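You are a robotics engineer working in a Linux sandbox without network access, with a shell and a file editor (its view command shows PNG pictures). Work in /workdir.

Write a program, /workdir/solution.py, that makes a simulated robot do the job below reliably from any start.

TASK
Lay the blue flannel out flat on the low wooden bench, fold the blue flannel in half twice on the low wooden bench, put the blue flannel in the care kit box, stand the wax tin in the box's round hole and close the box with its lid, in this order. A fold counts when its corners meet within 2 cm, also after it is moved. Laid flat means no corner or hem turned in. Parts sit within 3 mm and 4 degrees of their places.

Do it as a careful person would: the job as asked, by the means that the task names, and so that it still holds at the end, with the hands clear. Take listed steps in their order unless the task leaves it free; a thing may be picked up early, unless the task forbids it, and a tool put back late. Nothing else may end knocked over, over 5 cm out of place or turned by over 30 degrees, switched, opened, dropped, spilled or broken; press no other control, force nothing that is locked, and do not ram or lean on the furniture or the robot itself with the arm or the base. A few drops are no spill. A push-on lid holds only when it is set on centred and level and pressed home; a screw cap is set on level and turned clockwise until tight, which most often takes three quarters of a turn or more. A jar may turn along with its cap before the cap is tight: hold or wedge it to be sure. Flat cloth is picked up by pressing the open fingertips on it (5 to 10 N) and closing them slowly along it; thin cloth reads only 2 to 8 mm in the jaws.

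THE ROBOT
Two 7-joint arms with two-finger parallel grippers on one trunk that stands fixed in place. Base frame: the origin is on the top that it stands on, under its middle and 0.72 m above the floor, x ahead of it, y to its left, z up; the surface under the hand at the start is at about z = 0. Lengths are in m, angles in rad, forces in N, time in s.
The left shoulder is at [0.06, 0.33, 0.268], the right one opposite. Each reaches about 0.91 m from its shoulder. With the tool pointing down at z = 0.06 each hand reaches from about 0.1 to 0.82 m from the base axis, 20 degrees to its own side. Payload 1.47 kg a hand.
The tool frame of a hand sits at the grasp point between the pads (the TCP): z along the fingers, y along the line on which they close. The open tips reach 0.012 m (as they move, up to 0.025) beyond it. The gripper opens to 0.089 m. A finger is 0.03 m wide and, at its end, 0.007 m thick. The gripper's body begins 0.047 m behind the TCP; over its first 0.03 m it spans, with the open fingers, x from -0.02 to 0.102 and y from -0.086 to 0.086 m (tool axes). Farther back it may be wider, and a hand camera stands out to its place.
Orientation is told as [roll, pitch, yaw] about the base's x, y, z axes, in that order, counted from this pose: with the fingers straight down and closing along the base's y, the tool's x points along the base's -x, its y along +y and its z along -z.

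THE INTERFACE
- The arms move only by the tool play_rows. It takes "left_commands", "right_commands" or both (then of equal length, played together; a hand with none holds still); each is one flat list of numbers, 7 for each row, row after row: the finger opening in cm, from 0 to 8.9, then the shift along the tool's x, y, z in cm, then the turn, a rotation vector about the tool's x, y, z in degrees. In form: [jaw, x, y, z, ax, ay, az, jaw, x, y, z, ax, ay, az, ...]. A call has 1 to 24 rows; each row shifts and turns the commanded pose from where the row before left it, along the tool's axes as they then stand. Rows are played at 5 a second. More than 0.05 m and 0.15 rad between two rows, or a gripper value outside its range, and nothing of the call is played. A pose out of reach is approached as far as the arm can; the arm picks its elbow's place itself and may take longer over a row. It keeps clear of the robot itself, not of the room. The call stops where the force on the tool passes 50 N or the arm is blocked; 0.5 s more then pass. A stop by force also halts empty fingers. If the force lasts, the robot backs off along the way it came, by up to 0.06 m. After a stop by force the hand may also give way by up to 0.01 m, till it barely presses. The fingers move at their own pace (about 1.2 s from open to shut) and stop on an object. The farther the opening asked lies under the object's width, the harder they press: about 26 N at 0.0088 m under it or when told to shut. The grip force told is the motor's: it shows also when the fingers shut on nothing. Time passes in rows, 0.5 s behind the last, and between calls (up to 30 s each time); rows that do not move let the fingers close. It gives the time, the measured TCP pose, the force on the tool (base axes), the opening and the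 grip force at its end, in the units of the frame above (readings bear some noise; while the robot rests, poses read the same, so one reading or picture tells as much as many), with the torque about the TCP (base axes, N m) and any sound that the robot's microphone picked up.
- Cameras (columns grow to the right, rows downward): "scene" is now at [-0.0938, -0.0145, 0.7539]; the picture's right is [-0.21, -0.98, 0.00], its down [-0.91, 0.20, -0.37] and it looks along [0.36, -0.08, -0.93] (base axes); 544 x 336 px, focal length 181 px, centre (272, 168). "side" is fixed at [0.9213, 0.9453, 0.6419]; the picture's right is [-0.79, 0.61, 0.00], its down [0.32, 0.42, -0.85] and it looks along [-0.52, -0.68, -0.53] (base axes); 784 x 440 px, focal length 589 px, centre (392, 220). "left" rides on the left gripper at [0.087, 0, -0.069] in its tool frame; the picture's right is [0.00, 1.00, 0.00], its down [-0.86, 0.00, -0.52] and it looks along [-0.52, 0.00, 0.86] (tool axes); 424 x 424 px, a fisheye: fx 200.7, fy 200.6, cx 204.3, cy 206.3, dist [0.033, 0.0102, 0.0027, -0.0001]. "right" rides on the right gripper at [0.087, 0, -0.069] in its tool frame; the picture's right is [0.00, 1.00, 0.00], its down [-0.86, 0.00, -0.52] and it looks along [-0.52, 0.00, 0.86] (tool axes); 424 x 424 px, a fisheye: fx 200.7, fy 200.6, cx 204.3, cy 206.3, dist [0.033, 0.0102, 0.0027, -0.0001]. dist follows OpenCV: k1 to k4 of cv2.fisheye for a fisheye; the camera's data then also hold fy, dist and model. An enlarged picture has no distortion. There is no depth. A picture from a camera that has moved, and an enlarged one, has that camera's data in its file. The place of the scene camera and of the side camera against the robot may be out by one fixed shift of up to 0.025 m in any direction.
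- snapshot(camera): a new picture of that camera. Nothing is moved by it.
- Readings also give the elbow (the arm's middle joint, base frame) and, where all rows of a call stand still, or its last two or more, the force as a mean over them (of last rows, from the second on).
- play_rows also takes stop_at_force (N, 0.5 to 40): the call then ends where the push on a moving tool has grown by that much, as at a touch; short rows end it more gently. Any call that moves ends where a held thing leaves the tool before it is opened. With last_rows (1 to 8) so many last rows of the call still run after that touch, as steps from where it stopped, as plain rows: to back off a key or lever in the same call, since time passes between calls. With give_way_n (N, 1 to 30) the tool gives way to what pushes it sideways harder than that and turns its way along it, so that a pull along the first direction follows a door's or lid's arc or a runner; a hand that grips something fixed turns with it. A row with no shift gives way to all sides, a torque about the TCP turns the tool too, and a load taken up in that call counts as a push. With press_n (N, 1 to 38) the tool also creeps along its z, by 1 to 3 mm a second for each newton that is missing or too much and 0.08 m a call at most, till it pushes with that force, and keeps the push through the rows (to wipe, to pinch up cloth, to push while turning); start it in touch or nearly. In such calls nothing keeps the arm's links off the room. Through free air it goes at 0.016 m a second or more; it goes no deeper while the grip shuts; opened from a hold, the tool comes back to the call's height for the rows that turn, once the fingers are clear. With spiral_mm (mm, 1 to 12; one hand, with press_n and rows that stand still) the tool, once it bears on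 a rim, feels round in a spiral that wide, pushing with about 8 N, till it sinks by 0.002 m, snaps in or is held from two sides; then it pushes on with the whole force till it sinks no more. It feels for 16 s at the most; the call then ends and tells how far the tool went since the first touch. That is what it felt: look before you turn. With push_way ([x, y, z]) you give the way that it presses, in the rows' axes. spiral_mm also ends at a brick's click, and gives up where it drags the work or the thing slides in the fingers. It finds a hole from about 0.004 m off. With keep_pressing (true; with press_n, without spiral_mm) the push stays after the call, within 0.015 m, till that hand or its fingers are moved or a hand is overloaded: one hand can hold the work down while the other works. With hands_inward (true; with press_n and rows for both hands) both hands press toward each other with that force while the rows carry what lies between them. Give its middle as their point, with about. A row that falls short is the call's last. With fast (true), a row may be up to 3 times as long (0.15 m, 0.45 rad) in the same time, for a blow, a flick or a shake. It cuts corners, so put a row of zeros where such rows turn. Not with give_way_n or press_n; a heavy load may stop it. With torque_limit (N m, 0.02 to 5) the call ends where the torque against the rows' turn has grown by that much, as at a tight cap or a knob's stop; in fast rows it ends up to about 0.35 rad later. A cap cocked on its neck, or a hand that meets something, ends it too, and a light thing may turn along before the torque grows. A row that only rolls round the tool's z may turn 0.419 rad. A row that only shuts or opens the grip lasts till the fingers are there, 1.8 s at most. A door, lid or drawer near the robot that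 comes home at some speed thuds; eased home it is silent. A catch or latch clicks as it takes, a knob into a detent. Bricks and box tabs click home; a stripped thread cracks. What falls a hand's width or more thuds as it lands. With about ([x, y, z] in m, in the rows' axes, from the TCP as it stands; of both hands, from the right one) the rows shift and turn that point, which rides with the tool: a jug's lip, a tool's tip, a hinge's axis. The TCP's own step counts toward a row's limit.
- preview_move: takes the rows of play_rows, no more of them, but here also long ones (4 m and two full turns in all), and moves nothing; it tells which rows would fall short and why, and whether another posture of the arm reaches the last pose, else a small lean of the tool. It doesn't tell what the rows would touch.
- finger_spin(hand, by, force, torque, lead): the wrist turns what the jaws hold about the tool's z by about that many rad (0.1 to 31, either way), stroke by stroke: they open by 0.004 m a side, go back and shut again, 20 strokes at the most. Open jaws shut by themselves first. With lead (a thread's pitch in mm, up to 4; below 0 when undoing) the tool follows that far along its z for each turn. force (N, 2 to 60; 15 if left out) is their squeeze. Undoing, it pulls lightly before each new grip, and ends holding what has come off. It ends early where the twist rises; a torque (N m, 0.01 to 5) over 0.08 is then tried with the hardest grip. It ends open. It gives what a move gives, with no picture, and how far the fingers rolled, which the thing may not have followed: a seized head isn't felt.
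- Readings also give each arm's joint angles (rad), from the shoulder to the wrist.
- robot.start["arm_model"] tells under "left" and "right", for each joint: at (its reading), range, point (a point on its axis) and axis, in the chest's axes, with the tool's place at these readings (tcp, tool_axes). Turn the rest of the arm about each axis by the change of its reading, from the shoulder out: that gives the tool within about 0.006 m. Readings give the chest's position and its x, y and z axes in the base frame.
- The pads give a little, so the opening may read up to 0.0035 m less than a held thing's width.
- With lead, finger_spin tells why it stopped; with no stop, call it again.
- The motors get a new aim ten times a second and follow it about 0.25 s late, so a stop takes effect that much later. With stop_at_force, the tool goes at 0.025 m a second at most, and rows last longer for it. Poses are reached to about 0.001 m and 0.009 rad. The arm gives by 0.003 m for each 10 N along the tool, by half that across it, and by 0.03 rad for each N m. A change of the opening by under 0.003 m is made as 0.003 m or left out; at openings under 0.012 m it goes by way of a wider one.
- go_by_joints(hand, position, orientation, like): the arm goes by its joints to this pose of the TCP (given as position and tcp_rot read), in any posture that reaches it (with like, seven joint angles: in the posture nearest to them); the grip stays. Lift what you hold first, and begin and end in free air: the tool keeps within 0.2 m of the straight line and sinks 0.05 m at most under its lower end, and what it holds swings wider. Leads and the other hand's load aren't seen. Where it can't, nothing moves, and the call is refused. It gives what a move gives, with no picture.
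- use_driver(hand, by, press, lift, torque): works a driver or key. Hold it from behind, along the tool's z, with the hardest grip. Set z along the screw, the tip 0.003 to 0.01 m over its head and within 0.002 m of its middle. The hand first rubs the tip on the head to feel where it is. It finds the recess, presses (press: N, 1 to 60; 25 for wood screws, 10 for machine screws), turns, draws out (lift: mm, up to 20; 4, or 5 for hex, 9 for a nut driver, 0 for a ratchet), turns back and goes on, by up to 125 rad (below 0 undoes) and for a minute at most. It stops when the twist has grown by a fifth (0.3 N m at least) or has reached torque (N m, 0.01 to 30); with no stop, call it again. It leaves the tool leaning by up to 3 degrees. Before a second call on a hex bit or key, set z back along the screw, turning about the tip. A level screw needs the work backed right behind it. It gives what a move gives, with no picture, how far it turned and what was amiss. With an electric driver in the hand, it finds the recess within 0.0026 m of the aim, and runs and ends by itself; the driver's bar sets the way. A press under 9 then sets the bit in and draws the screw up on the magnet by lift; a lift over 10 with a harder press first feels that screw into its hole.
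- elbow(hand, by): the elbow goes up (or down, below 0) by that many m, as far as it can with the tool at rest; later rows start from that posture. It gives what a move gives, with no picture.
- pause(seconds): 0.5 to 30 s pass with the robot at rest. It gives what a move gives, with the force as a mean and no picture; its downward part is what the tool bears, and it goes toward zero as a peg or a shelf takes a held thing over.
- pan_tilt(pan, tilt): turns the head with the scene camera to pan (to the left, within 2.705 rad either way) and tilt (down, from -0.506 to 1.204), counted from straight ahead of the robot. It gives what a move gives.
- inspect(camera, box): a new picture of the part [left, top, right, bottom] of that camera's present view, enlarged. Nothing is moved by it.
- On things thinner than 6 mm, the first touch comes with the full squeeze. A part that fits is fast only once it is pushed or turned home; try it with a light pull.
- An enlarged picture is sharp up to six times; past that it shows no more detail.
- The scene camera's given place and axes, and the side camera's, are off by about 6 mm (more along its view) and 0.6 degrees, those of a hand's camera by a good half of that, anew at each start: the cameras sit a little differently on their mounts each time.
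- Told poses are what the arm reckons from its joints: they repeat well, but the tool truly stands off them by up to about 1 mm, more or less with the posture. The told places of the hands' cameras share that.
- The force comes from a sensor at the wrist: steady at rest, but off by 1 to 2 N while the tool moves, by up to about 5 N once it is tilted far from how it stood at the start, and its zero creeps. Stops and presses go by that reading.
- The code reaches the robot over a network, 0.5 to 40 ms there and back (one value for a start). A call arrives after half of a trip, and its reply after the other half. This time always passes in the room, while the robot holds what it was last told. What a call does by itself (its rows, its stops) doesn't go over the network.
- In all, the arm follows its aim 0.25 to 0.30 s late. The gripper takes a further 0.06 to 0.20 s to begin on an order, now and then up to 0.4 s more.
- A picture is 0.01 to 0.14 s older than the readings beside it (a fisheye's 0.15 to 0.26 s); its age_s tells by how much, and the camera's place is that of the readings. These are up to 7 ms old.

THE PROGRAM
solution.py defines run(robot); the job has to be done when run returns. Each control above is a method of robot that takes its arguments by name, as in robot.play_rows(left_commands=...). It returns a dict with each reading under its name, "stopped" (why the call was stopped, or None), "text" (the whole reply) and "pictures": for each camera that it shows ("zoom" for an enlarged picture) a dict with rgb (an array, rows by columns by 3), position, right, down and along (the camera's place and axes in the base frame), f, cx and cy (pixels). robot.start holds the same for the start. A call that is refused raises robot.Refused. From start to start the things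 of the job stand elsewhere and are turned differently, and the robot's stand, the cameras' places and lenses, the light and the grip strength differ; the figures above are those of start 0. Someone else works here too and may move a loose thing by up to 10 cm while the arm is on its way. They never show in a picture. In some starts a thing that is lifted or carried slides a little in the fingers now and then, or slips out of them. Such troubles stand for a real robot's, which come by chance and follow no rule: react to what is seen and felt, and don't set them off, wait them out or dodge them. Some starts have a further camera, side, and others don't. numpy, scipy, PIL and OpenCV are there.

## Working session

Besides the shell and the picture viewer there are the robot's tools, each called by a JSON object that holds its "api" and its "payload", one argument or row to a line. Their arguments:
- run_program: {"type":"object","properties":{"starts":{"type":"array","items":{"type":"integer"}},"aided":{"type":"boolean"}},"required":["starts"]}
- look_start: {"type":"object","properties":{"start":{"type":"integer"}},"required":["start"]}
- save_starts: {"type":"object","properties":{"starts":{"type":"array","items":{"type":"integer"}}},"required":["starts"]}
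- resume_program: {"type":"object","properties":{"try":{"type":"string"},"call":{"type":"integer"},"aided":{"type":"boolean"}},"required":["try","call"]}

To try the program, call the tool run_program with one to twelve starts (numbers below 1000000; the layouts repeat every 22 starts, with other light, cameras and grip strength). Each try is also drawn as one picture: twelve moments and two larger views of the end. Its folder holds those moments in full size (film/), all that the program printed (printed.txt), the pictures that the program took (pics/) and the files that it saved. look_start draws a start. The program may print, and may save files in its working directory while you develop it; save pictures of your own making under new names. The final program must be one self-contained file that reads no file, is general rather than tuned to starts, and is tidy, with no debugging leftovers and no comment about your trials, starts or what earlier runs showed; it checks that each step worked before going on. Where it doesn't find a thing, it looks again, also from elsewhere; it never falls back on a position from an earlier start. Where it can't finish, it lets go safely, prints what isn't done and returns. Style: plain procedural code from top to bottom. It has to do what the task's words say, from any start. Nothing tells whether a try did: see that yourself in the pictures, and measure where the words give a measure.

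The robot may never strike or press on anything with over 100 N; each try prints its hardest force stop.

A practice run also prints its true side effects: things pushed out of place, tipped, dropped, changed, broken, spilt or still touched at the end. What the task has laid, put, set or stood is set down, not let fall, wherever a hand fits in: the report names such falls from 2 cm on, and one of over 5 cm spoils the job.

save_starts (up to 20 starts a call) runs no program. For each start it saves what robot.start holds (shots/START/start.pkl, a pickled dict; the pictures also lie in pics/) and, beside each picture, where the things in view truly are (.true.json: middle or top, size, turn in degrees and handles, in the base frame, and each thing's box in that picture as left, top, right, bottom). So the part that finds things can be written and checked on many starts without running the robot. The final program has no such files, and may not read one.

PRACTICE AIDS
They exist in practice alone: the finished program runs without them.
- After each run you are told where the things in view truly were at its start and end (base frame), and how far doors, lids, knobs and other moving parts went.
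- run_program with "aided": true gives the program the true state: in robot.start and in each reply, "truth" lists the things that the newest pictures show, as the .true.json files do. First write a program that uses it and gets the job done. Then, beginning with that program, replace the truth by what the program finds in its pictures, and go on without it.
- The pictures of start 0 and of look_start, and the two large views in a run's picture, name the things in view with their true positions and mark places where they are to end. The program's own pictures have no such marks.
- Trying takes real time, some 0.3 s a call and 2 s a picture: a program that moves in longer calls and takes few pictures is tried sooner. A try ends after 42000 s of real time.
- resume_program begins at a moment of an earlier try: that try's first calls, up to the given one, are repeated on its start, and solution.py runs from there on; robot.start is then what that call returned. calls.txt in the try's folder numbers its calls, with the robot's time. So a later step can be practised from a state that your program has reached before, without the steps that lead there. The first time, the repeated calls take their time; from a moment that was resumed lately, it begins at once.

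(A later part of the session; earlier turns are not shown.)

```bash
cd /workdir; cat src/head.py src/devlog.py src/e10.py src/final.py src/plan.py
```

```text
from itertools import combinations, permutations, product

import cv2
import numpy as np
from scipy.ndimage import gaussian_filter1d, map_coordinates, maximum_filter1d
from scipy.optimize import least_squares
from scipy.spatial.transform import Rotation as Rot

HALF_PX = 0.5
HANDS = ("left", "right")
SHOULDER = {"left": np.array([0.06, 0.33]), "right": np.array([0.06, -0.33])}
FINGERS_DOWN = np.diag([-1.0, 1.0, -1.0])
TIP = 0.025                      # the shut fingertips lie this far beyond the TCP
OPEN = 0.089
SIDE = 0.295                     # of the square flannel
ABSENT = 9.0                     # the height, in a plan, of a hand that is not there yet
BOXED = 3                        # the flannel's stage after 0, 1 and 2 folds
PATIENCE = 1200                  # s; after this the flannel isn't laid out again

ROBOT = {}                       # the robot and its newest readings
JAW = {"left": OPEN, "right": OPEN}
AT = {"creases": [], "times laid": 0}       # where the things were last seen, and how the flannel lies


class Trouble(Exception):
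    """A step that could not be finished."""


class Undone(Exception):
    """The flannel has to be laid out anew."""


class GivenUp(Exception):
    """A part of the job that can't be done."""


MISHAPS = (Trouble, ValueError, IndexError, cv2.error)       # the last three: a picture that makes no sense

import pickle, time, traceback
np.set_printoptions(precision=4, suppress=True, linewidth=200)
EVENTS = []
TAG = [""]
SIDECAM = {}
T0 = time.time()

def log(*a):
    with open("log.txt", "a") as f:
        print(f"[{ROBOT.get('clock', 0):6.1f} {time.time() - T0:5.0f}]", *a, file=f)

def note_picture(pic):
    EVENTS.append({"tag": TAG[0], "camera": pic["camera"], "position": pic["position"], "cx": pic["cx"], "clock": ROBOT["clock"], "truth": ROBOT.get("truth"),
                   "mount": {k: v.copy() for k, v in MOUNT.items()}, "pose": {h: measured(h) for h in HANDS}})
    pickle.dump(EVENTS, open("events.pkl", "wb"))

def truth(name):
    for e in [ROBOT] + EVENTS[::-1] + [ROBOT["robot"].start]:
        for t in e.get("truth") or []:
            if t["name"] == name:
                return t

def show(tag, *hands):
    for h in hands or HANDS:
        log(tag, h, measured(h), "F", ROBOT[h + "_wrist_force"], "w", ROBOT[h + "_grip_width"], ROBOT[h + "_grasp_force"], "q", ROBOT[h + "_joint angles"])

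def spy(tag, point, size=0.2):
    start = SIDECAM or ROBOT["robot"].start["pictures"]
    if "side" not in start:
        return
    TAG[0] = tag
    pic = start["side"]
    u, v = project(pic, point)
    r = size * pic["f"] / np.linalg.norm(point - pic["position"])
    box = np.clip([u - r, v - r * 0.56, u + r, v + r * 0.56], 0, [784, 440, 784, 440])
    if box[2] - box[0] > 20 and box[3] - box[1] > 10:
        picture("side", box)
    t = truth("blue flannel")
    log(tag, "true", t["own_corners"], t["top_z"], t["lies_open"])

STAT = []
V = {}

def check(name, place, share):
    t = truth({"box": "care kit box", "lid": "maple box lid", "tin": "red wax tin"}[name])
    if t:
        log("check", name, TAG[0], "share %.2f" % share, "err mm", ((place[:2] - t["centre"][:2]) * 1000).round(1), "deg", np.degrees(wrap(place[2] - np.radians(t["yaw"]), np.pi)).round(1) * (name != "tin"),
            "z", place[3].round(4), place[4:], "true", t["centre"], t["tilt"])

def cloth_stat(shown, view):
    t = truth("blue flannel")
    text = "\n %.0fs s%s a%.2f" % (ROBOT["clock"], shown, view["area"] / SIDE**2)
    if t:
        oc = np.array(t["own_corners"])
        d = np.sort(np.linalg.norm(oc[:, None] - oc[None], axis=-1)[np.triu_indices(4, 1)])
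        log("seen", shown, "true", t["own_corners"], t["lies_open"], t["top_z"])
        d = (d * 1000).round().astype(int)
        if d[0] > 240: text += " D%.0f/%.0f" % (1000 * (np.linalg.norm(oc[0] - oc[2]) - np.linalg.norm(oc[1] - oc[3])), 1000 * skew(view) * (1 if corner_name(corners_of(view)[0]) in "02" else -1))
        text += " %s o%.2f z%.0f" % (d[-1:] if d[-1] < 120 else d[:2] if d[1] < 120 else d[:4], t["lies_open"], t["top_z"] * 1000)
    STAT.append(text + ":")

def note_bite(hands):
    for hand in hands:
        show("bite", hand)
    STAT.append("/".join("%s%.1f" % (hand[0], width(hand) * 1000) for hand in hands))

def corner_name(point):
    t = truth("blue flannel")
    if not t:
        return "?"
    d = np.linalg.norm(np.array(t["own_corners"])[:, :2] - point, axis=1)
    return str(d.argmin()) if d.min() < 0.012 else "x"

def note_corners(corners):
    log("corners", [(corner_name(c["point"]), c["point"], round(c["doubt"], 1)) for c in corners])

def note_pair(corners, first, held):
    STAT.append("pair(%s)" % " ".join(h[0] + corner_name(corners[h]["point"]) + "*" * (h == first) for h in HANDS) + "drag%.0f" % (1000 * np.linalg.norm(held[:2] - corners[first]["grip"][:2])))

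def note_trouble(trouble):
    log(traceback.format_exc())
    STAT.append("!! " + str(trouble).replace("the commanded pose", "|").split("|")[0][:90])

def note_call(name):
    if name not in ("snapshot", "inspect"):
        with open("moves.txt", "a") as f:
            print("%.1f" % ROBOT["clock"], name, *[x for h in HANDS for x in (h[0], measured(h)[:4].round(3), np.round(ROBOT[h + "_joint angles"], 2), ROBOT[h + "_grip_width"], ROBOT[h + "_grasp_force"])], file=f)

def note_gather(grips, hem_hand=None):
    TAG[0] = "gathered"
    for hand in HANDS:
        show("gathered", hand); log("torque", ROBOT[hand + "_torque"])
    picture(hem_hand or "left", (130, 200, 290, 360))
    t = truth("blue flannel")
    if t:
        a, b = grips["left"][:2], grips["right"][:2]
        oc = np.array(t["own_corners"])
        STAT.append("sym" + ",".join("%.0f" % (1000 * v) for v in cross(unit(a - b), oc[:, :2] - a)))

def note_stack(view, expected):
    if expected < 1 or not squarely(view) or view["area"] > 0.6 * SIDE**2 or "creases" not in AT:
        return
    corners = corners_of(view)
    order = np.argsort(corners @ np.sum(AT["creases"], 0))[:1 if len(AT["creases"]) == 2 else 2]
    boxed = point_gaps(AT["flannel"], footprint("box")) < 0
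    for k in order:
        out = unit(unit(corners[k] - corners[k - 1]) + unit(corners[k] - corners[k - 3]))
        at = corners[k] - 0.012 * out
        yaw = best_turn("left", pose(at, 0.1, angle_of(-out), 0), 2 * np.pi)[3]
        for tag, height, ahead in (("stack above", 0.19, 0.0), ("stack aslant", 0.155, 0.11))[len(AT["creases"]) == 1:2 - boxed]:
            TAG[0] = "stack plain"
            try:
                pic = look_down(at, height, yaw, ahead=ahead)
            except Trouble:
                continue
            TAG[0] = tag
            enlarged(pic, np.c_[rectangle(at, 0, (0.06, 0.06)), np.full(4, 0.005)])

def stack_stat(view=None):
    if view: STAT.append("L%.0f" % (1000 * side_lengths(frame_of(view)).max()))
    t = truth("blue flannel")
    if t:
        oc = np.array(t["own_corners"])
        q = 1000 * (oc[:, :2] - oc[:, :2].mean(0))
        w, c = AT["creases"][-1], AT["creases"][0]
        STAT.append(" ".join("%d(%.0f %.0f z%.0f)" % (k, -q[k] @ w, -q[k] @ c, 1000 * oc[k, 2]) for k in range(4)))

def note_view(hand, tag):
    TAG[0] = "take " + tag
    show(tag, hand)
    picture(hand, (130, 200, 290, 360))

def note_profile(tag, point):
    TAG[0] = tag + " hand"
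    picture(V["hem hand"], (90, 110, 330, 350))
    t = truth("blue flannel")
    if t:
        oc, hand = np.array(t["own_corners"]), (measured("left") + measured("right")) / 2
        STAT.append("\n    %s %s" % (tag[5:], np.round(1000 * (hand[2] - oc[:, 2] if tag == "fold top" else (hand[:2] - oc[:, :2]) @ AT["creases"][-1])).astype(int)))
    spy(tag, point, 0.17)

def note_along(tag, way, first=False):
    TAG[0] = "iron " + tag
    picture(V["hem hand"], (90, 130, 330, 370))
    t = truth("blue flannel")
    if first:
        V["origin"] = measured(V["hem hand"])[:2]
    if t:
        oc = np.array(t["own_corners"])
        STAT.append("\n    %s %s z%.0f F%.1f" % (tag, np.round(1000 * (V["origin"] - oc[:, :2]) @ way).astype(int), 1000 * t["top_z"], ROBOT[V["hem hand"] + "_wrist_force"][2]))
    if V.get("spy"):
        spy("iron side " + tag, np.r_[V["origin"], 0.01], 0.07)

def note_moves(path):
    if not V.get("steps"): return
    for p in path:
        must(move({"left": p}, step=0.02))
        TAG[0] = "draw"; picture("left", (60, 100, 360, 400))
        STAT.append("\n    z%.0f w%.1f" % (1000 * p[2], 1000 * width("left"))); stack_stat()
        spy("draw side", np.r_[p[:2] - 0.04 * AT["creases"][-1], 0.03], 0.12)
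    path[:] = path[-1]

def note_side(tag):
    if not V.get("steps"): return
    TAG[0] = "draw " + tag; picture("left", (120, 190, 300, 370))
    t = truth("blue flannel")
    STAT.append("\n    %s w%.1f top%.0f" % (tag, 1000 * width("left"), 1000 * t["top_z"])); stack_stat()


def note_flap(tag, hands, size):
    if not V.get("steps"): return
    for hand in hands:
        TAG[0] = "flap " + tag; picture(hand, (120, 170, 300, 350))
    t = truth("blue flannel")
    oc = np.array(t["own_corners"]); q = 1000 * (oc[:, :2] - V["origin"])
    STAT.append("\n    %s w%.1f/%.1f top%.0f " % (tag, 1000 * width("left"), 1000 * width("right"), 1000 * t["top_z"]) + " ".join("%d(%.0f %.0f z%.0f)" % (k, -q[k] @ V["out"], -q[k] @ AT["creases"][0], 1000 * oc[k, 2]) for k in range(4)))
    if size: spy("flap side " + tag, np.r_[np.mean([p[:2] for p in hands.values()], 0), 0.02], size)

def run(robot):
    ROBOT.update(robot.start, robot=robot)
    k = int(round(1e4 * sum(robot.start["left_position"] + robot.start["right_position"]))) % 2
    V.update({"steps": 1, "jam": 0.02, "box": 0.015, "step": 0.003, "bite": (0.03, 0.044)[k]})
    try:
        survey()
        view = lay_flat()
        view = advance(fold_first, view, 0, 1)
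        view = advance(fold_second, view, 1, 2)
        spy("flap side away", np.r_[AT["flannel"], 0.01], 0.12)
        view = advance(into_box, view, 2, BOXED)
    except (GivenUp, Undone, *MISHAPS) as reason:
        note_trouble(reason)
    log("STAT", *STAT)
# ---------------------------------------------------------------- the job

def persist(step):
    """Repeats a step till it finds its work done."""
    reason = "it doesn't sit in its place"
    for _ in range(10):
        try:
            if step():
                return
        except MISHAPS as trouble:
            note_trouble(trouble)
            reason = str(trouble)
            free_hands()
    raise GivenUp(reason)


def run(robot):
    ROBOT.update(robot.start, robot=robot)
    undone = ["folding the flannel and putting it in the box", "standing the tin in its hole", "closing the box"]
    try:
        persist(survey)
        STAT.append("@%.0f\n" % ROBOT["clock"])
        pack_flannel()
        STAT.append("@%.0f\n" % ROBOT["clock"])
        undone.pop(0)
        persist(place_tin)
        STAT.append("@%.0f\n" % ROBOT["clock"])
        undone.pop(0)
        persist(place_lid)
        STAT.append("@%.0f\n" % ROBOT["clock"])
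        print("Done: the flannel and the tin are in the box and the lid is on.")
    except (GivenUp, *MISHAPS) as reason:
        note_trouble(reason)
        print("Not done: %s (%s)." % (", ".join(undone), reason))
    try:
        free_hands()
        travel({})
    except Trouble as trouble:
        print("The hands could not be parked: %s." % trouble)
    log("STAT", *STAT)

# ---------------------------------------------------------------- where to work

def rectangle(centre, yaw, size):
    """Corners, counter-clockwise."""
    a, b = heading(yaw) * size[0] / 2, left_of(heading(yaw)) * size[1] / 2
    return np.asarray(centre)[..., None, :2] + np.stack([a + b, b - a, -a - b, a - b], -2)


def outside(shape, other):
    """How far the points of other lie beyond the best-parting edge of a convex, counter-clockwise shape."""
    edges = np.roll(shape, -1, -2) - shape
    edges = edges / np.linalg.norm(edges, axis=-1, keepdims=True)
    return cross(other[..., None, :, :] - shape[..., :, None, :], edges[..., :, None, :]).min(-1).max(-1)


def inside(shape, other):
    """How far all points of other lie within a convex, counter-clockwise shape."""
    edges = np.roll(shape, -1, 0) - shape
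    return (cross(edges[:, None], other[..., None, :, :] - shape[:, None]) / np.linalg.norm(edges, axis=1)[:, None]).min((-2, -1))


def shapes_gap(a, b):
    return np.maximum(outside(a, b), outside(b, a))


def footprint(name):
    return rectangle(AT[name], AT[name][2], BOX)


def things():
    """The outlines of all that stands on the bench but the flannel."""
    return [footprint("box"), footprint("lid"), rectangle(AT["tin"], 0, (2 * TIN_RADIUS,) * 2), rectangle((0, 0), 0, (0.18, 0.12)),
            *(rectangle(SHOULDER[hand], 0, (0.13, 0.13)) for hand in HANDS)]


def clearance(shapes):
    """How far convex shapes stay from the things on the bench, and inside the part of it that those things mark out."""
    bench = cv2.convexHull(np.vstack(things()).astype(np.float32))[:, 0].astype(float)
    return np.min([0.02 + inside(bench, shapes)] + [shapes_gap(shapes, thing) for thing in things()], 0)


def finger_room(p):
    """The gap between the fingers of a hand that stands on the bench and the things on it."""
    return min(shapes_gap(rectangle(p, p[3], (0.03, p[6] + 0.02)), thing) for thing in things())


def point_gaps(points, shape):
    """How far each point lies outside a convex, counter-clockwise shape."""
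    return outside(shape, points[..., None, :])


def places(yaws):
    """A grid of places in front of the robot, each with all these directions."""
    x, y, yaw = (g.ravel() for g in np.meshgrid(np.arange(0.24, 0.56, 0.01), np.arange(-0.3, 0.31, 0.01), yaws))
    return np.stack([x, y], 1), heading(yaw)


def work_place(trailing):
    """Where to lay the flannel: its middle and the direction from the right hand to the left. trailing is +1 where the
    flannel is to lie to the left of that direction, else -1."""
    centre, along = places(np.radians(np.arange(0, 181, 7.5)))
    across = along * SIDE / 2
    ahead = left_of(across)
    front, rear = (1.3, 1.0) if trailing > 0 else (1.0, 1.3)
    room = clearance(centre[:, None] + np.stack([across + front * ahead, front * ahead - across, -across - rear * ahead, across - rear * ahead], 1))
    back = trailing * ahead
    arms = np.min([pair_room(centre + 0.9 * across + k * back, centre - 0.9 * across + k * back) for k in (1.5, -0.9)], 0)
    for hand, sign in zip(HANDS, (1, -1)):
        arms = np.minimum(arms, 0.665 - np.linalg.norm(centre + 0.9 * sign * across + 1.5 * back - SHOULDER[hand], axis=1))
    best = (np.minimum(room, arms + 0.015) + 0.1 * np.minimum(arms, 0.05) + 0.1 * np.minimum(room, 0.05)).argmax()
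    log("work place", centre[best], along[best], "room", room[best], "arms", arms[best])
    return centre[best], along[best]


def drag_end(hand, anchor, start):
    """Where a hand can drag the flannel to, away from the anchor, so that it trails over free bench within the other hand's reach."""
    way = heading(np.radians(np.arange(0, 360, 5)))
    end, tail, side = anchor + 0.37 * way, anchor + 0.1 * way, 0.07 * left_of(way)
    room = clearance(np.stack([end + side, tail + side, tail - side, end - side], 1))
    arms = pair_room(end, tail) if hand == "left" else pair_room(tail, end)
    best = (np.minimum(np.minimum(room, arms), 0.03) - 0.05 * np.linalg.norm(end - start, axis=1)).argmax()
    log("drag end", hand, anchor, end[best], room[best], arms[best])
    return end[best]


def spun(vectors, turn):
    vectors = np.asarray(vectors)
    return vectors[..., :1] * heading(turn) + vectors[..., 1:] * left_of(heading(turn))


def arm_room(paths, period):
    """The room for both arms and wrists along paths, given by stop and by choice. The hands may be turned by whole periods."""
    rooms = [pair_room(*(paths[hand][..., :2] + 0.3 * toward_of(paths[hand]) for hand in HANDS)).min(0)]
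    for hand, path in paths.items():
        turns = wrist_turn(hand, path)
        rooms.append(0.12 * (2.85 - np.ptp(turns, axis=0) / 2 - np.abs(wrap((turns.max(0) + turns.min(0)) / 2, period))))
    return np.min(rooms, 0)


def toward_box(way):
    """The direction across a way that leads toward the box."""
    return left_of(way) * np.sign(left_of(way) @ way_into_box()[1])[..., None]


def before_second(middle, way):
    """How well a first fold that lies here suits the second, for which both hands carry the end next to the box to the other."""
    out = toward_box(way)
    paths = {hand: np.array([pose(middle + along * out + 0.067 * sign * left_of(out), 0.01, angle_of(-sign * left_of(out)), 0) for along in (0.13, -0.15)])
             for hand, sign in zip(HANDS, (1, -1))}
    room = np.minimum(arm_room(paths, 2 * np.pi), shapes_gap(rectangle(middle + 0.155 * out, angle_of(out), (0.05, 0.17)), footprint("box")))
    return 2 * np.minimum(room, 0.02) + 0.01 * out @ way_into_box()[1] + 0.0025 * cross(way, out)


def way_into_box():
    """The middle of the felt, and the way to it over the box's near wall."""
    forward = heading(AT["box"][2])
    return AT["box"][:2] - 0.035 * left_of(forward), forward * np.sign(forward @ AT["box"][:2])


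def crease_ahead(grips):
    """How far ahead of the middle of a fold the fingertips lay it down: the gathered ridge lies down beyond them."""
    return SIDE / 4 + 0.0145 - (grips["left"][6] + grips["right"][6]) / 4


def landing_place(grips, landing, outlook):
    """Where to lay a fold down: its middle, the way from there to its crease, and how far the hands turn meanwhile."""
    pivot, across = (grips["left"][:2] + grips["right"][:2]) / 2, grips["left"][:2] - grips["right"][:2]
    turns = angle_of(across) + np.radians(np.arange(-67.5, 68, 7.5))
    middle, way = places(np.r_[turns - np.pi / 2, turns + np.pi / 2])
    turn, length = wrap(angle_of(left_of(way)) - angle_of(across), np.pi), np.linalg.norm(across) + 0.03
    paths = {hand: np.array([np.broadcast_to(grip, (len(turn), 7))] + [
        pose(middle + (crease_ahead(grips) - behind) * way + spun(grip[:2] - pivot, turn), z, grip[3] + turn, 0, spun(toward_of(grip), turn) + tip * way)
        for behind, z, tip in (landing[0], (-0.03, 0.01, landing[-1][2]))]) for hand, grip in grips.items()}
    rooms = np.array([clearance(rectangle(middle - 0.01 * way, angle_of(way), (0.2, length))),
                      shapes_gap(rectangle(middle + 0.1 * way, angle_of(way), (0.14, length)), footprint("box")),
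                      arm_room(paths, 2 * np.pi if length < 0.2 else np.pi)])
    best = (2 * np.minimum(rooms.min(0), 0.02) + 0.1 * np.minimum(rooms, 0.06).sum(0) + outlook(middle, way, turn) - 0.003 * np.abs(turn)).argmax()
    log("landing", middle[best], "way %.0f turn %.0f" % (np.degrees(angle_of(way[best])), np.degrees(turn[best])), rooms[:, best], outlook(middle[best], way[best], turn[best]).round(3))
    return middle[best], way[best], turn[best]
```

```bash
cd /workdir; cat src/clothvis.py src/find.py; cat st.sh mock.py ed.py
```

```text
# ---------------------------------------------------------------- seeing the flannel

def tints(image):
    """Logarithms of green to red and of blue to green: colour, whatever the brightness."""
    image = cv2.GaussianBlur(image, (0, 0), 0.8) + 3
    return np.log(image[..., 1] / image[..., 0]), np.log(image[..., 2] / image[..., 1])


def cloth_mask(image, valid, least_blue):
    """The flannel in a top view: the bluish patch that holds the most plain blue."""
    green, blue = tints(image)
    core = valid & (blue > 0.03) & (green + blue > 0.15) & (image[..., 2] > 25)
    loose = (valid & (blue > least_blue) & (green + blue > -0.12)).astype(np.uint8)
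    count, labels = cv2.connectedComponents(cv2.morphologyEx(loose, cv2.MORPH_OPEN, np.ones((2, 2))) & loose, connectivity=4)
    votes = np.bincount(labels[core], minlength=count)
    votes[0] = 0
    if votes.max() < 300:
        return np.zeros_like(loose)
    mask = cv2.dilate((labels == votes.argmax()).astype(np.uint8), np.ones((3, 3))) & loose
    outlines = cv2.findContours(mask, cv2.RETR_EXTERNAL, cv2.CHAIN_APPROX_NONE)[0]
    return cv2.drawContours(np.zeros_like(mask), [max(outlines, key=cv2.contourArea)], -1, 1, cv2.FILLED)


def outline_of(mask, points):
    """The outline of a mask in the base frame, counter-clockwise, a point every millimetre."""
    cells = max(cv2.findContours(mask, cv2.RETR_EXTERNAL, cv2.CHAIN_APPROX_NONE)[0], key=len)[:, 0]
    line = gaussian_filter1d(points[cells[:, 1], cells[:, 0], :2], 1.0, axis=0, mode="wrap")
    if cross(line, np.roll(line, -1, 0)).sum() < 0:
        line = line[::-1]
    line = np.vstack([line, line[:1]])
    run = np.r_[0, np.cumsum(np.linalg.norm(np.diff(line, axis=0), axis=1))]
    at = np.arange(0, run[-1], 0.001)
    return np.stack([np.interp(at, run, line[:, 0]), np.interp(at, run, line[:, 1])], 1)


def cross(a, b):
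    return a[..., 0] * b[..., 1] - a[..., 1] * b[..., 0]


def unit(v):
    return np.asarray(v, float) / (np.linalg.norm(v) + 1e-12)


def fit_line(points):
    """Middle, direction (from the first point to the last) and scatter of a run of points."""
    middle = points.mean(0)
    _, spread, axes = np.linalg.svd(points - middle, full_matrices=False)
    return middle, axes[0] * np.sign(axes[0] @ (points[-1] - points[0])), spread[1] / np.sqrt(len(points))


def meet(p, d, q, e):
    return p + d * cross(q - p, e) / (cross(d, e) + 1e-12)


def cloth_view(pic, centre, half=0.3, z=0.002):
    """What one picture shows of the flannel, or None."""
    image, valid, points = top_view(pic, centre, half, z)
    least_blue = -0.13
    if "box" in AT:
        least_blue = np.where(point_gaps(points[..., :2], footprint("box")) < 0.004, 0.06, least_blue)
    mask = cloth_mask(image, valid, least_blue)
    if mask.sum() < 3000:
        return None
    outline = outline_of(mask, points)
    cells = np.round((outline - points[0, 0, :2]) / 0.001).astype(int).clip(0, len(mask) - 1)
    rim = cv2.erode(valid.astype(np.uint8), np.ones((7, 7)), borderValue=0)[cells[:, 0], cells[:, 1]] == 0
    return {"pic": pic, "eye": frame(pic)[0], "mask": mask, "points": points, "outline": outline, "rim": rim,
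            "whole": not rim.any(), "area": mask.sum() * 1e-6, "centre": points[mask > 0][:, :2].mean(0)}


def straight_run(line, k, way):
    """The outline as it leaves its point k one way: a place on it, its direction, and for how many millimetres it is straight."""
    middle, direction, _ = fit_line(line[(k + way * np.arange(3, 17)) % len(line)])
    for length in range(20, 64, 4):
        longer = fit_line(line[(k + way * np.arange(3, length + 1)) % len(line)])
        if longer[2] > 0.0006 + 4e-6 * length:
            return middle, direction, length - 4
        if length <= 32:
            middle, direction, _ = longer
    return middle, direction, 60


def tips_of(view):
    """The pointed places of the outline, each with the two hems that leave it, counter-clockwise first."""
    line = view["outline"]
    back, ahead = line - np.roll(line, 9, 0), np.roll(line, -9, 0) - line
    turn = np.arctan2(cross(back, ahead), (back * ahead).sum(1))
    tips = []
    for k in np.flatnonzero((turn > 0.65) & (turn == maximum_filter1d(turn, 17, mode="wrap")) & ~view["rim"]):
        (p, d, run_d), (q, e, run_e) = straight_run(line, k, 1), straight_run(line, k, -1)
        point, angle = meet(p, d, q, e), np.degrees(np.arccos(np.clip(d @ e, -1, 1)))
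        blunt = np.linalg.norm(point - line[k])
        doubt = max(angle - 95, 0) / 25 + 600 * min(blunt, 0.01) - min(run_d, run_e) / 60
        tips.append({"point": point if blunt < 0.008 else line[k], "hems": np.array([d, e]), "runs": (run_d, run_e), "doubt": doubt, "eye": view["eye"]})
    return tips


def crossing(eyes, points):
    """Where the rays from these eyes through these points of the bench meet, and by how much they miss each other."""
    ways = np.c_[points, np.full(len(points), 0.002)] - eyes
    ways /= np.linalg.norm(ways, axis=1)[:, None]
    across = np.eye(3) - ways[:, :, None] * ways[:, None]
    point = np.linalg.solve(across.sum(0) + np.diag([0, 0, 1e-4]), np.einsum("kij,kj->i", across, eyes))
    return point, np.linalg.norm(np.einsum("kij,kj->ki", across, point - eyes), axis=1).max()


def likely_corners(views):
    """The tips that several views show, the least doubtful first: a true corner lies on the bench, square and with straight
    hems, and the end of a fold doesn't."""
    groups = []
    for tip in sorted((tip for view in views for tip in tips_of(view)), key=lambda tip: tip["doubt"]):
        for group in groups:
            if (np.linalg.norm(group[0]["point"] - tip["point"]) < 0.014 and unit(group[0]["hems"].sum(0)) @ unit(tip["hems"].sum(0)) > 0.7
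                    and not any(np.allclose(known["eye"], tip["eye"]) for known in group)):
                group.append(tip)
                break
        else:
            groups.append([tip])
    corners = []
    for group in (group for group in groups if len(group) > 1):
        every = {key: np.array([tip[key] for tip in group]) for key in group[0]}
        point, miss = crossing(every["eye"], every["point"])
        doubt = np.median(every["doubt"]) + 250 * np.clip(point[2], 0.002, 0.014) + 500 * miss + len(views) - len(group) - 1
        corners.append({"point": point[:2], "hems": np.array([unit(hem) for hem in np.median(every["hems"], 0)]),
                        "runs": np.median(every["runs"], 0), "doubt": doubt})
    return sorted(corners, key=lambda corner: corner["doubt"])


def neighbours(corners, outline):
    """Pairs of corners that one hem may join, the likeliest first; each corner's side tells which of its hems that is."""
    line = gaussian_filter1d(outline, 4.0, axis=0, mode="wrap")
    at = [np.linalg.norm(line - corner["point"], axis=1).argmin() for corner in corners]
    pairs = []
    for (a, start), (b, end) in permutations(zip(corners, at), 2):
        count, chord = (end - start) % len(line), b["point"] - a["point"]
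        path = np.vstack([a["point"], np.roll(line, -start, 0)[:count + 1], b["point"]])
        length, apart = np.linalg.norm(np.diff(path, axis=0), axis=1).sum(), np.linalg.norm(chord)
        straight = ramp(apart, 0.22, 0.27) * ramp(np.abs(cross(unit(chord), path - a["point"])).max(), 0.035, 0.015)
        passed = sum(max(3.5 - corner["doubt"], 0) for corner, k in zip(corners, at) if 15 < (k - start) % len(line) < count - 15)
        misfit = max(length - 0.305, 0) * 60 + max(0.22 - length, 0) * 30 + max(apart - 0.3, 0) * 200
        pairs.append((a["doubt"] + b["doubt"] + misfit + passed - 3 * straight, dict(a, side=0), dict(b, side=1)))
    return sorted(pairs, key=lambda pair: pair[0])


def frame_of(view):
    """The corners of the smallest rectangle round the outline, counter-clockwise."""
    rough = cv2.boxPoints(cv2.minAreaRect((view["outline"] * 1000).astype(np.float32))).astype(float) / 1000
    return rough if cross(rough[1] - rough[0], rough[2] - rough[1]) > 0 else rough[::-1]


def corners_of(view):
    """The four tips of a flannel that lies squarely, counter-clockwise."""
    line, rough, corners = view["outline"], frame_of(view), []
    for k in range(4):
        way = unit(unit(rough[k] - rough[k - 1]) + unit(rough[k] - rough[k - 3]))
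        far = line @ way
        tip = line[far > far.max() - 0.002].mean(0)
        corners.append(tip + way * (far.max() + 0.0013 - tip @ way))
    return np.array(corners)


def bluntness(view):
    """How far the outline stays, at its worst corner, from where the two edges next to that corner would meet."""
    line, rough, gaps = view["outline"], frame_of(view), []
    for k in range(4):
        ways = [unit(rough[k - 3] - rough[k]), unit(rough[k - 1] - rough[k])]
        edges = []
        for way, inward in (ways, ways[::-1]):
            along, inside = (line - rough[k]) @ way, (line - rough[k]) @ inward
            near = (along > 0.018) & (along < 0.07) & (inside < np.minimum(0.8 * along, 0.035))
            edges += fit_line(line[near])[:2] if near.sum() > 15 else (rough[k], way)
        gaps.append(np.linalg.norm(line - meet(*edges), axis=1).min())
    return max(gaps)


def side_lengths(corners):
    return np.linalg.norm(np.roll(corners, -1, 0) - corners, axis=1)


def squarely(view):
    """Whether the outline has four corners and not much besides."""
    return bluntness(view) < 0.016 and inside(corners_of(view), view["outline"]) > -0.032


def folds_shown(view, slack=0.0):
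    """How many neat folds the outline tells of: 0 where the flannel lies flat, None where it is neither flat nor neatly folded."""
    sides, share, gap = np.sort(side_lengths(corners_of(view))), view["area"] / SIDE**2, bluntness(view)
    short, long = np.sort(side_lengths(frame_of(view))[:2])
    log("shape", "share %.3f" % share, sides, "rect %.3f %.3f gap %.4f" % (short, long, gap))
    if share > 0.965 and sides[0] > 0.2845 and gap < 0.008 + slack:
        return 0
    if 0.47 < share and short < 0.157 and 0.29 < sides[2] and long < 0.31 and gap < 0.01:
        return 1
    if 0.215 < share and long < 0.17 and gap < 0.016:
        return 2
    return None

# ---------------------------------------------------------------- looking for things

SWEEPS = ([(0.69, 0.27), (0.47, 0.05), (0.25, -0.17)], [(0.3, 0.45), (0.55, -0.05), (0.22, 0.02)])
MIDDLE = np.array([0.45, 0.05])


def sweep(k):
    """Pictures of the whole bench, from high up."""
    TAG[0] = "sweep"
    return [look_down(xy, 0.42, -2.4, ahead=0.04) for xy in SWEEPS[k % 2]]


def guess(name, pics, centre, half):
    """A thing's place in these pictures, or None. The lid may lie on the bench, on the box or against it."""
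    rough, fit, heights = {"box": (rough_box, fit_box, [RIM]), "lid": (rough_lid, fit_lid, [LID_TOP, LID_SEATED, 0.03]),
                           "tin": (rough_tin, fit_rings, [TIN_TOP, TIN_TOP + 0.01])}[name]
    best, most = None, -1.0
    for z in heights:
        place = rough(pics, centre, half, z)
        if place is not None:
            place, share = fit(pics, place)
            best, most = (place, share) if share > most else (best, most)
        if most > 0.7:
            break
    return best, most


def search(name, pics=None):
    """The rough place of a thing, wherever on the bench it is."""
    for k in range(4):
        pics = pics or sweep(k)
        if name == "flannel":
            views = [view for view in (cloth_view(pic, pic["position"], 0.45) for pic in pics) if view]
            place = max(views, key=lambda view: view["area"] * (1 + view["whole"]))["centre"] if views else None
        else:
            place = guess(name, pics, MIDDLE, 0.55)[0]
        if place is not None:
            return place
        pics = None
    raise Trouble("the %s is nowhere to be seen" % name)


def locate(name, yaw=None):
    """Measures the box, the lid or the tin from above; returns that picture."""
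    for k in range(5):
        TAG[0] = name
        pic = look_down(AT[name], 0.22 if name == "tin" else 0.33, yaw, aside=(0, 0, 0.03, -0.03, 0)[k])
        place, share = guess(name, [pic], AT[name], 0.3)
        if place is None or (k == 2 and share < 0.4):
            AT[name] = search(name)
            continue
        if name == "tin":
            check(name, place, share)
            TAG[0] = "tin zoom"
            place, share = fit_rings([enlarged(pic, np.c_[rectangle(place, 0, (0.11, 0.11)), np.full(4, place[3])])], place)
        moved, AT[name] = np.linalg.norm(place[:2] - AT[name][:2]), place
        check(name, place, share)
        if moved < 0.03 and share > (0.5 if k < 3 else 0.25):
            return pic
    raise Trouble("could not measure the " + name)


def margin_round(outline, margin):
    out = outline - outline.mean(0)
    return np.c_[outline + margin * out / np.linalg.norm(out, axis=1)[:, None], np.zeros(len(out))]


def see_flannel(height):
    """A view of the whole flannel from above, from an enlarged picture if that shows it whole."""
    for _ in range(5):
        TAG[0] = "flannel"
        z = 0.012 if "box" in AT and point_gaps(AT["flannel"], footprint("box")) < 0 else 0.002
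        view = cloth_view(look_down(AT["flannel"], height), AT["flannel"], z=z)
        if view is None:
            AT["flannel"] = search("flannel")
            continue
        AT["flannel"] = (view["outline"].min(0) + view["outline"].max(0)) / 2
        if view["whole"]:
            TAG[0] = "zoom"
            close = cloth_view(enlarged(view["pic"], margin_round(view["outline"], 0.02)), AT["flannel"], z=z)
            return close if close and close["whole"] else view
        height = min(height + 0.06, 0.45)
    raise Trouble("could not see the whole flannel")


def circle(hand, outline, enlarge=True):
    """Plain and enlarged pictures of what lies within an outline, from up to four sides."""
    centre, radius = cv2.minEnclosingCircle(outline.astype(np.float32))
    centre, height = np.array(centre), np.clip(2 * radius + 0.05, 0.28, 0.4)
    turns = angle_of(centre - SHOULDER[hand]) - 1.0 - 0.95 * np.arange(4)
    plain, close = [], []
    for yaw, ahead, aside, higher in zip(turns, (0.07, 0.04, 0.03, 0.08), (0.06, -0.06, 0.06, -0.06), (0.04, 0, 0, 0.04)):
        p = look_pose(hand, centre, height + higher, yaw, ahead, aside)
        if holds(other(hand)) and route_gap([(hand, p)]) < 0.015:
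            continue
        TAG[0] = "survey"
        plain.append(look_from(hand, p))
        TAG[0] = "close"
        if enlarge:
            close.append(enlarged(plain[-1], margin_round(outline, 0.02)))
    if not MOUNT[hand].any():
        calibrate(hand, ROBOT["bench pictures"] + plain, centre)
        ROBOT["bench pictures"] += plain
    return plain, close


def corners_around(hand, outline):
    """The likely corners of the flannel within an outline, and the flannel's own outline."""
    plain, close = ([view for view in (cloth_view(pic, outline.mean(0), 0.32) for pic in pics) if view] for pics in circle(hand, outline))
    if not plain:
        raise Trouble("the flannel is not where it was")
    corners = likely_corners(close)
    note_corners(corners)
    return corners, max(plain, key=lambda view: view["area"] * (1 + view["whole"]))["outline"]


def find_things(pics):
    for name in ("box", "lid", "tin"):
        AT[name] = search(name, pics)
        check(name, AT[name], 1)


def survey():
    """Finds all four things, and how the left camera sits on its hand."""
    pics = sweep(0)
    learn_bench(pics)
    ROBOT["bench pictures"] = list(pics)
    AT["flannel"] = search("flannel", pics)
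    for k in range(3):
        circle("left", rectangle(AT["flannel"] + 0.1 * np.sign(k) * heading(2.5 * k), 0, (0.2, 0.2)), enlarge=False)
        if MOUNT["left"].any():
            find_things(pics)
            return True
    raise Trouble("could not find how the camera sits on the hand")
#!/bin/bash
# usage: st.sh NNN [width]
for d in $(ls -d runs/$1_start* | sort -t t -k3 -n); do echo "== ${d#*_}"; sed -n '/STAT/,$p' $d/log.txt | grep -v '^ *$' | grep -v STAT | sed 's/sNone/s-/; s/!! the flannel would not lie as it should/LIMIT/; s/drag0 / /g; s/pair//g' | cut -c1-${2:-230}; done
"""Kinematic stand-in for the robot with a crude renderer: lets all code paths run and checks row limits."""
import sys,pickle,numpy as np,glob,json,os,cv2
from scipy.spatial.transform import Rotation as Rot
R0=np.diag([-1.,1,-1])
rng=np.random.default_rng(0)
TEX=1+0.12*cv2.GaussianBlur(rng.normal(size=(1600,1600)),(0,0),2)*5
def H(a): return np.array([np.cos(a),np.sin(a)])
def rect(c,yaw,a,b): u,v=H(yaw)*a/2,H(yaw+np.pi/2)*b/2; return np.array([u+v,v-u,-u-v,u-v])+c[:2]
class Mock:
    class Refused(Exception): pass
    def __init__(s,i):
        s.start=pickle.load(open(f'/workdir/shots/{i}/start.pkl','rb')); th={}
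        for f in glob.glob(f'/workdir/shots/{i}/pics/*.true.json'):
            for t in json.load(open(f))['things']: th[t['name']]=t
        s.r={k:v for k,v in s.start.items() if k!='pictures'}
        s.box=np.r_[np.array(th['care kit box inside']['top'][:2])+[-.0248,.0248],np.pi/4,0]
        s.lid=np.r_[th['maple box lid']['centre'][:2],np.radians(th['maple box lid']['yaw']),0]; s.tin=np.r_[th['red wax tin']['centre'][:2],0,0]
        oc=np.array(th['blue flannel']['own_corners'])[:,:2]; d=oc[2]-oc[3]; n=np.array([d[1],-d[0]])/np.linalg.norm(d)*0.13
        s.cloth=np.array([oc[3]+n,oc[2]+n,oc[2],oc[3]]); s.own=None; s.held=None; s.cam=s.start['pictures']['left']; s.tell(); s.start['truth']=s.r['truth']; s.start['pictures']={}
    def tell(s):
        oc=np.c_[s.cloth if s.own is None else s.own,[0]*4]
        s.r['truth']=[dict(name='blue flannel',own_corners=oc.tolist(),centre=[*s.cloth.mean(0),0],top_z=.01,lies_open=.99)]+[dict(name=n,centre=[*p[:2],p[3]],yaw=np.degrees(p[2]),tilt=0) for n,p in(('care kit box',s.box),('maple box lid',s.lid),('red wax tin',s.tin))]
    def pose(s,h): return np.array(s.r[h+'_position']),Rot.from_euler('xyz',s.r[h+'_tcp_rot']).as_matrix()@R0
    def play_rows(s,fast=False,**k):
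        s.r['stopped']=None
        for h in('left','right'):
            if h+'_commands' not in k: continue
            rows=np.array(k[h+'_commands']).reshape(-1,7); assert len(rows)<=24
            p,R=s.pose(h); q=list(s.r[h+'_joint angles']); sh=np.array([.06,.33 if h=='left' else -.33]); q[2]=0
            for r in rows:
                m=3 if fast else 1
                assert np.linalg.norm(r[1:4])<=5*m and np.radians(np.linalg.norm(r[4:]))<=.15*m and 0<=r[0]<=8.9,r
                a0=np.arctan2(*(p[:2]-sh)[::-1]); dp=R@r[1:4]/100; p=p+dp;R=R@Rot.from_rotvec(r[4:],degrees=True).as_matrix()
                q[6]+=(-np.radians(r[6])-(np.arctan2(*(p[:2]-sh)[::-1])-a0))*(1 if h=='left' else -1)
                w=p-0.0*R[:,2]-0.3*R[:,2]; d=np.linalg.norm([np.linalg.norm(w[:2]-sh)-0.076,w[2]-0.321])
                if d>0.655 or abs(q[6])>3.05: print('  !! out of range',h,p.round(3),round(d,3),round(q[6],2))
                if h=='left':
                    if s.held is not None: s.held+=[dp[0],dp[1],-np.radians(r[6]),dp[2]]
                    if r[0]>0.1: s.held=None
                    elif s.held is None:
                        for t in(s.tin,s.lid):
                            if np.linalg.norm(t[:2]-p[:2])<.01 and p[2]<t[3]+.05: s.held=t
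            if k.get('stop_at_force') in (3,4) and h=='left':
                dz=(0.053 if s.held is s.lid else 0.018 if s.held is s.tin else 0.048 if s.lid[3]>0.02 else 0.037)+0.025-p[2]; p=p+[0,0,dz]
                if s.held is not None: s.held[3]+=dz
            if k.get('press_n') and p[2]<0.04: p[2]=0.0263
            s.r[h+'_position']=list(p);s.r[h+'_tcp_rot']=list(Rot.from_matrix(R@R0).as_euler('xyz'));s.r[h+'_joint angles']=q
            s.r[h+'_grip_width']=max(rows[-1,0]/100,.004 if (k.get('press_n') or 9)>6 else .0025) if s.held is None or h=='right' else (.051 if s.held is s.tin else .02);s.r[h+'_grasp_force']=25
        s.r['clock']+=len(rows)*.2+.5
        return dict(s.r,pictures={})
    def go_by_joints(s,hand,position,orientation,like):
        p0,R0_=s.pose(hand); s.r['stopped']=None; s.r[hand+'_joint angles']=list(like); s.r[hand+'_position']=list(position); s.r[hand+'_tcp_rot']=list(orientation); s.r['clock']+=1.5
        p,R=s.pose(hand); sh=np.array([.06,.33 if hand=='left' else -.33]); w=p-0.3*R[:,2]; d=np.linalg.norm([np.linalg.norm(w[:2]-sh)-0.076,w[2]-0.321])
        if d>0.655 or abs(like[6])>3.05: print('  !! joints out of range',hand,p.round(3),round(d,3),round(like[6],2))
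        if hand=='left' and s.held is not None: s.held+=[*(p-p0)[:2],np.arctan2(R[1,0],R[0,0])-np.arctan2(R0_[1,0],R0_[0,0]),(p-p0)[2]]
        return dict(s.r,pictures={})
    def pause(s,seconds): return dict(s.r,pictures={})
    def camera(s,h):
        p,R=s.pose(h); al=np.array([-.52,0,.854]); return dict(s.cam,position=p+R@[.087,0,-.069],right=R[:,1],along=R@al,down=R@np.cross(al,[0,1,0]))
    def render(s,c):
        eye,d=s.g['rays'](c,np.stack(np.meshgrid(np.arange(424.),np.arange(424.)),-1),np.zeros(6)); d[...,2]=np.minimum(d[...,2],-1e-3)
        at=lambda z:(eye+d*((z-eye[2])/d[...,2:]))[...,:2]
        def loc(p,z): q=at(z+p[3])-p[:2]; return q@H(p[2]),q@H(p[2]+np.pi/2)
        ij=((at(0)+.5)*1000).astype(int)%1600; im=TEX[ij[...,0],ij[...,1]][...,None]*np.array([160,120,90.])
        u,v=loc(s.box,.005); ins=(abs(u)<.106)&(abs(v)<.141); im[ins]=(65,80,65); im[ins&(v>.065)]=(130,75,55)
        u,v=loc(s.box,.015); im[(abs(u)<.106)&(abs(v-.103)<.038)&(np.hypot(u,v-.1)>.027)]=(225,185,115)
        q=at(.002); e=np.roll(s.cloth,-1,0)-s.cloth; cr=np.array([e[k,0]*(q[...,1]-s.cloth[k,1])-e[k,1]*(q[...,0]-s.cloth[k,0]) for k in range(4)])
        im[(cr>0).all(0)|(cr<0).all(0)]=(70,120,190)
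        for z in np.linspace(0.005,.044,12):
            u,v=loc(s.box,z); o=np.maximum(abs(u)-.106,abs(v)-.141); im[(o<0)&(o>-.006)]=(130,75,55)
        u,v=loc(s.tin,.032); im[np.hypot(u,v)<.026]=(150,140,135); im[np.hypot(u,v)<.0205]=(110,100,97)
        u,v=loc(s.lid,.01); im[(abs(u)<.106)&(abs(v)<.141)]=(225,185,115)
        u,v=loc(s.lid,.025); im[np.hypot(u,v)<.01]=(170,120,20)
        s.tell(); return dict(c,rgb=np.clip(cv2.GaussianBlur(im,(0,0),.7),0,255).astype(np.uint8))
    def snapshot(s,camera): p=s.render(s.camera(camera)); return dict(s.r,pictures={camera:p})
    def inspect(s,camera,box):
        assert min(box)>=0 and max(box)<=424,box
        c=s.camera(camera); _,d=s.g['rays'](c,np.array([[(box[0]+box[2])/2,(box[1]+box[3])/2]]),np.zeros(6)); al=d[0]; ri=np.cross(c['down'],al); ri/=np.linalg.norm(ri)
        p=s.render(dict(position=c['position'],along=al,right=ri,down=np.cross(al,ri),f=212/np.tan((box[2]-box[0])/400),cx=212,cy=212)); return dict(s.r,pictures={'zoom':p})
def hook(g,m):
    def after(name,f):
        o=g[name]
        def w(*a,**k): r=o(*a,**k); f(r,*a); m.tell(); return r
        g[name]=w
    AT=g['AT']; ang=g['angle_of']
    def sp(r,plan): m.own=None; m.cloth=rect(plan['centre'],ang(plan['along']),.296,.28)
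    def st(r,*a): m.cloth=rect(m.cloth.mean(0),ang(m.cloth[0]-m.cloth[1]),.296,.296); m.cloth[[1,3]]+=(m.cloth.mean(0)-m.cloth[[1,3]])*.02;m.cloth[[0,2]]-=(m.cloth.mean(0)-m.cloth[[0,2]])*.02
    def fo(r,*a): m.cloth=rect(AT["flannel"],ang(AT["creases"][-1]),.148,.296 if len(AT["creases"])==1 else .15); m.own=m.cloth[[1,2,2,1]] if len(AT["creases"])==1 else None
    def bo(r,*a): m.cloth=rect(m.box[:2]+.035*H(-np.pi/4),m.box[2],.15,.15)
    after('lay_out',sp); after('fold',fo); after('fold_second',fo); after('into_box',bo); after('smooth',st)
    o=g['second_corner']
    def sc(first,corner,near,bite):
        p=corner['point']; d=(near-p)/np.linalg.norm(near-p); n=np.array([-d[1],d[0]])*(1-2*corner['side'])*.12
        m.cloth=np.array([p,p+.26*d,p+.26*d+n,p+n]); m.tell(); return o(first,corner,near,bite)
    g['second_corner']=sc
if __name__=='__main__':
    for i in sys.argv[1:]:
        os.makedirs('/tmp/mock'+i,exist_ok=True);os.chdir('/tmp/mock'+i)
        if os.path.exists('log.txt'): os.remove('log.txt')
        g={};exec(compile(open('/workdir/solution.py').read(),'/workdir/solution.py','exec'),g);m=Mock(int(i));m.g=g;hook(g,m);g['run'](m);print(i,*g['STAT'])
def sub(path, old, new, count=1):
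    path='/workdir/src/'+path+'.py'; s=open(path).read()
    assert old in s, (path, old[:60])
    open(path,'w').write(s.replace(old,new,count))
def cut(path, start, end, new):
    path='/workdir/src/'+path+'.py'; s=open(path).read(); a=s.index(start); b=s.index(end,a) if end else len(s)
    open(path,'w').write(s[:a]+new+s[b:])
```

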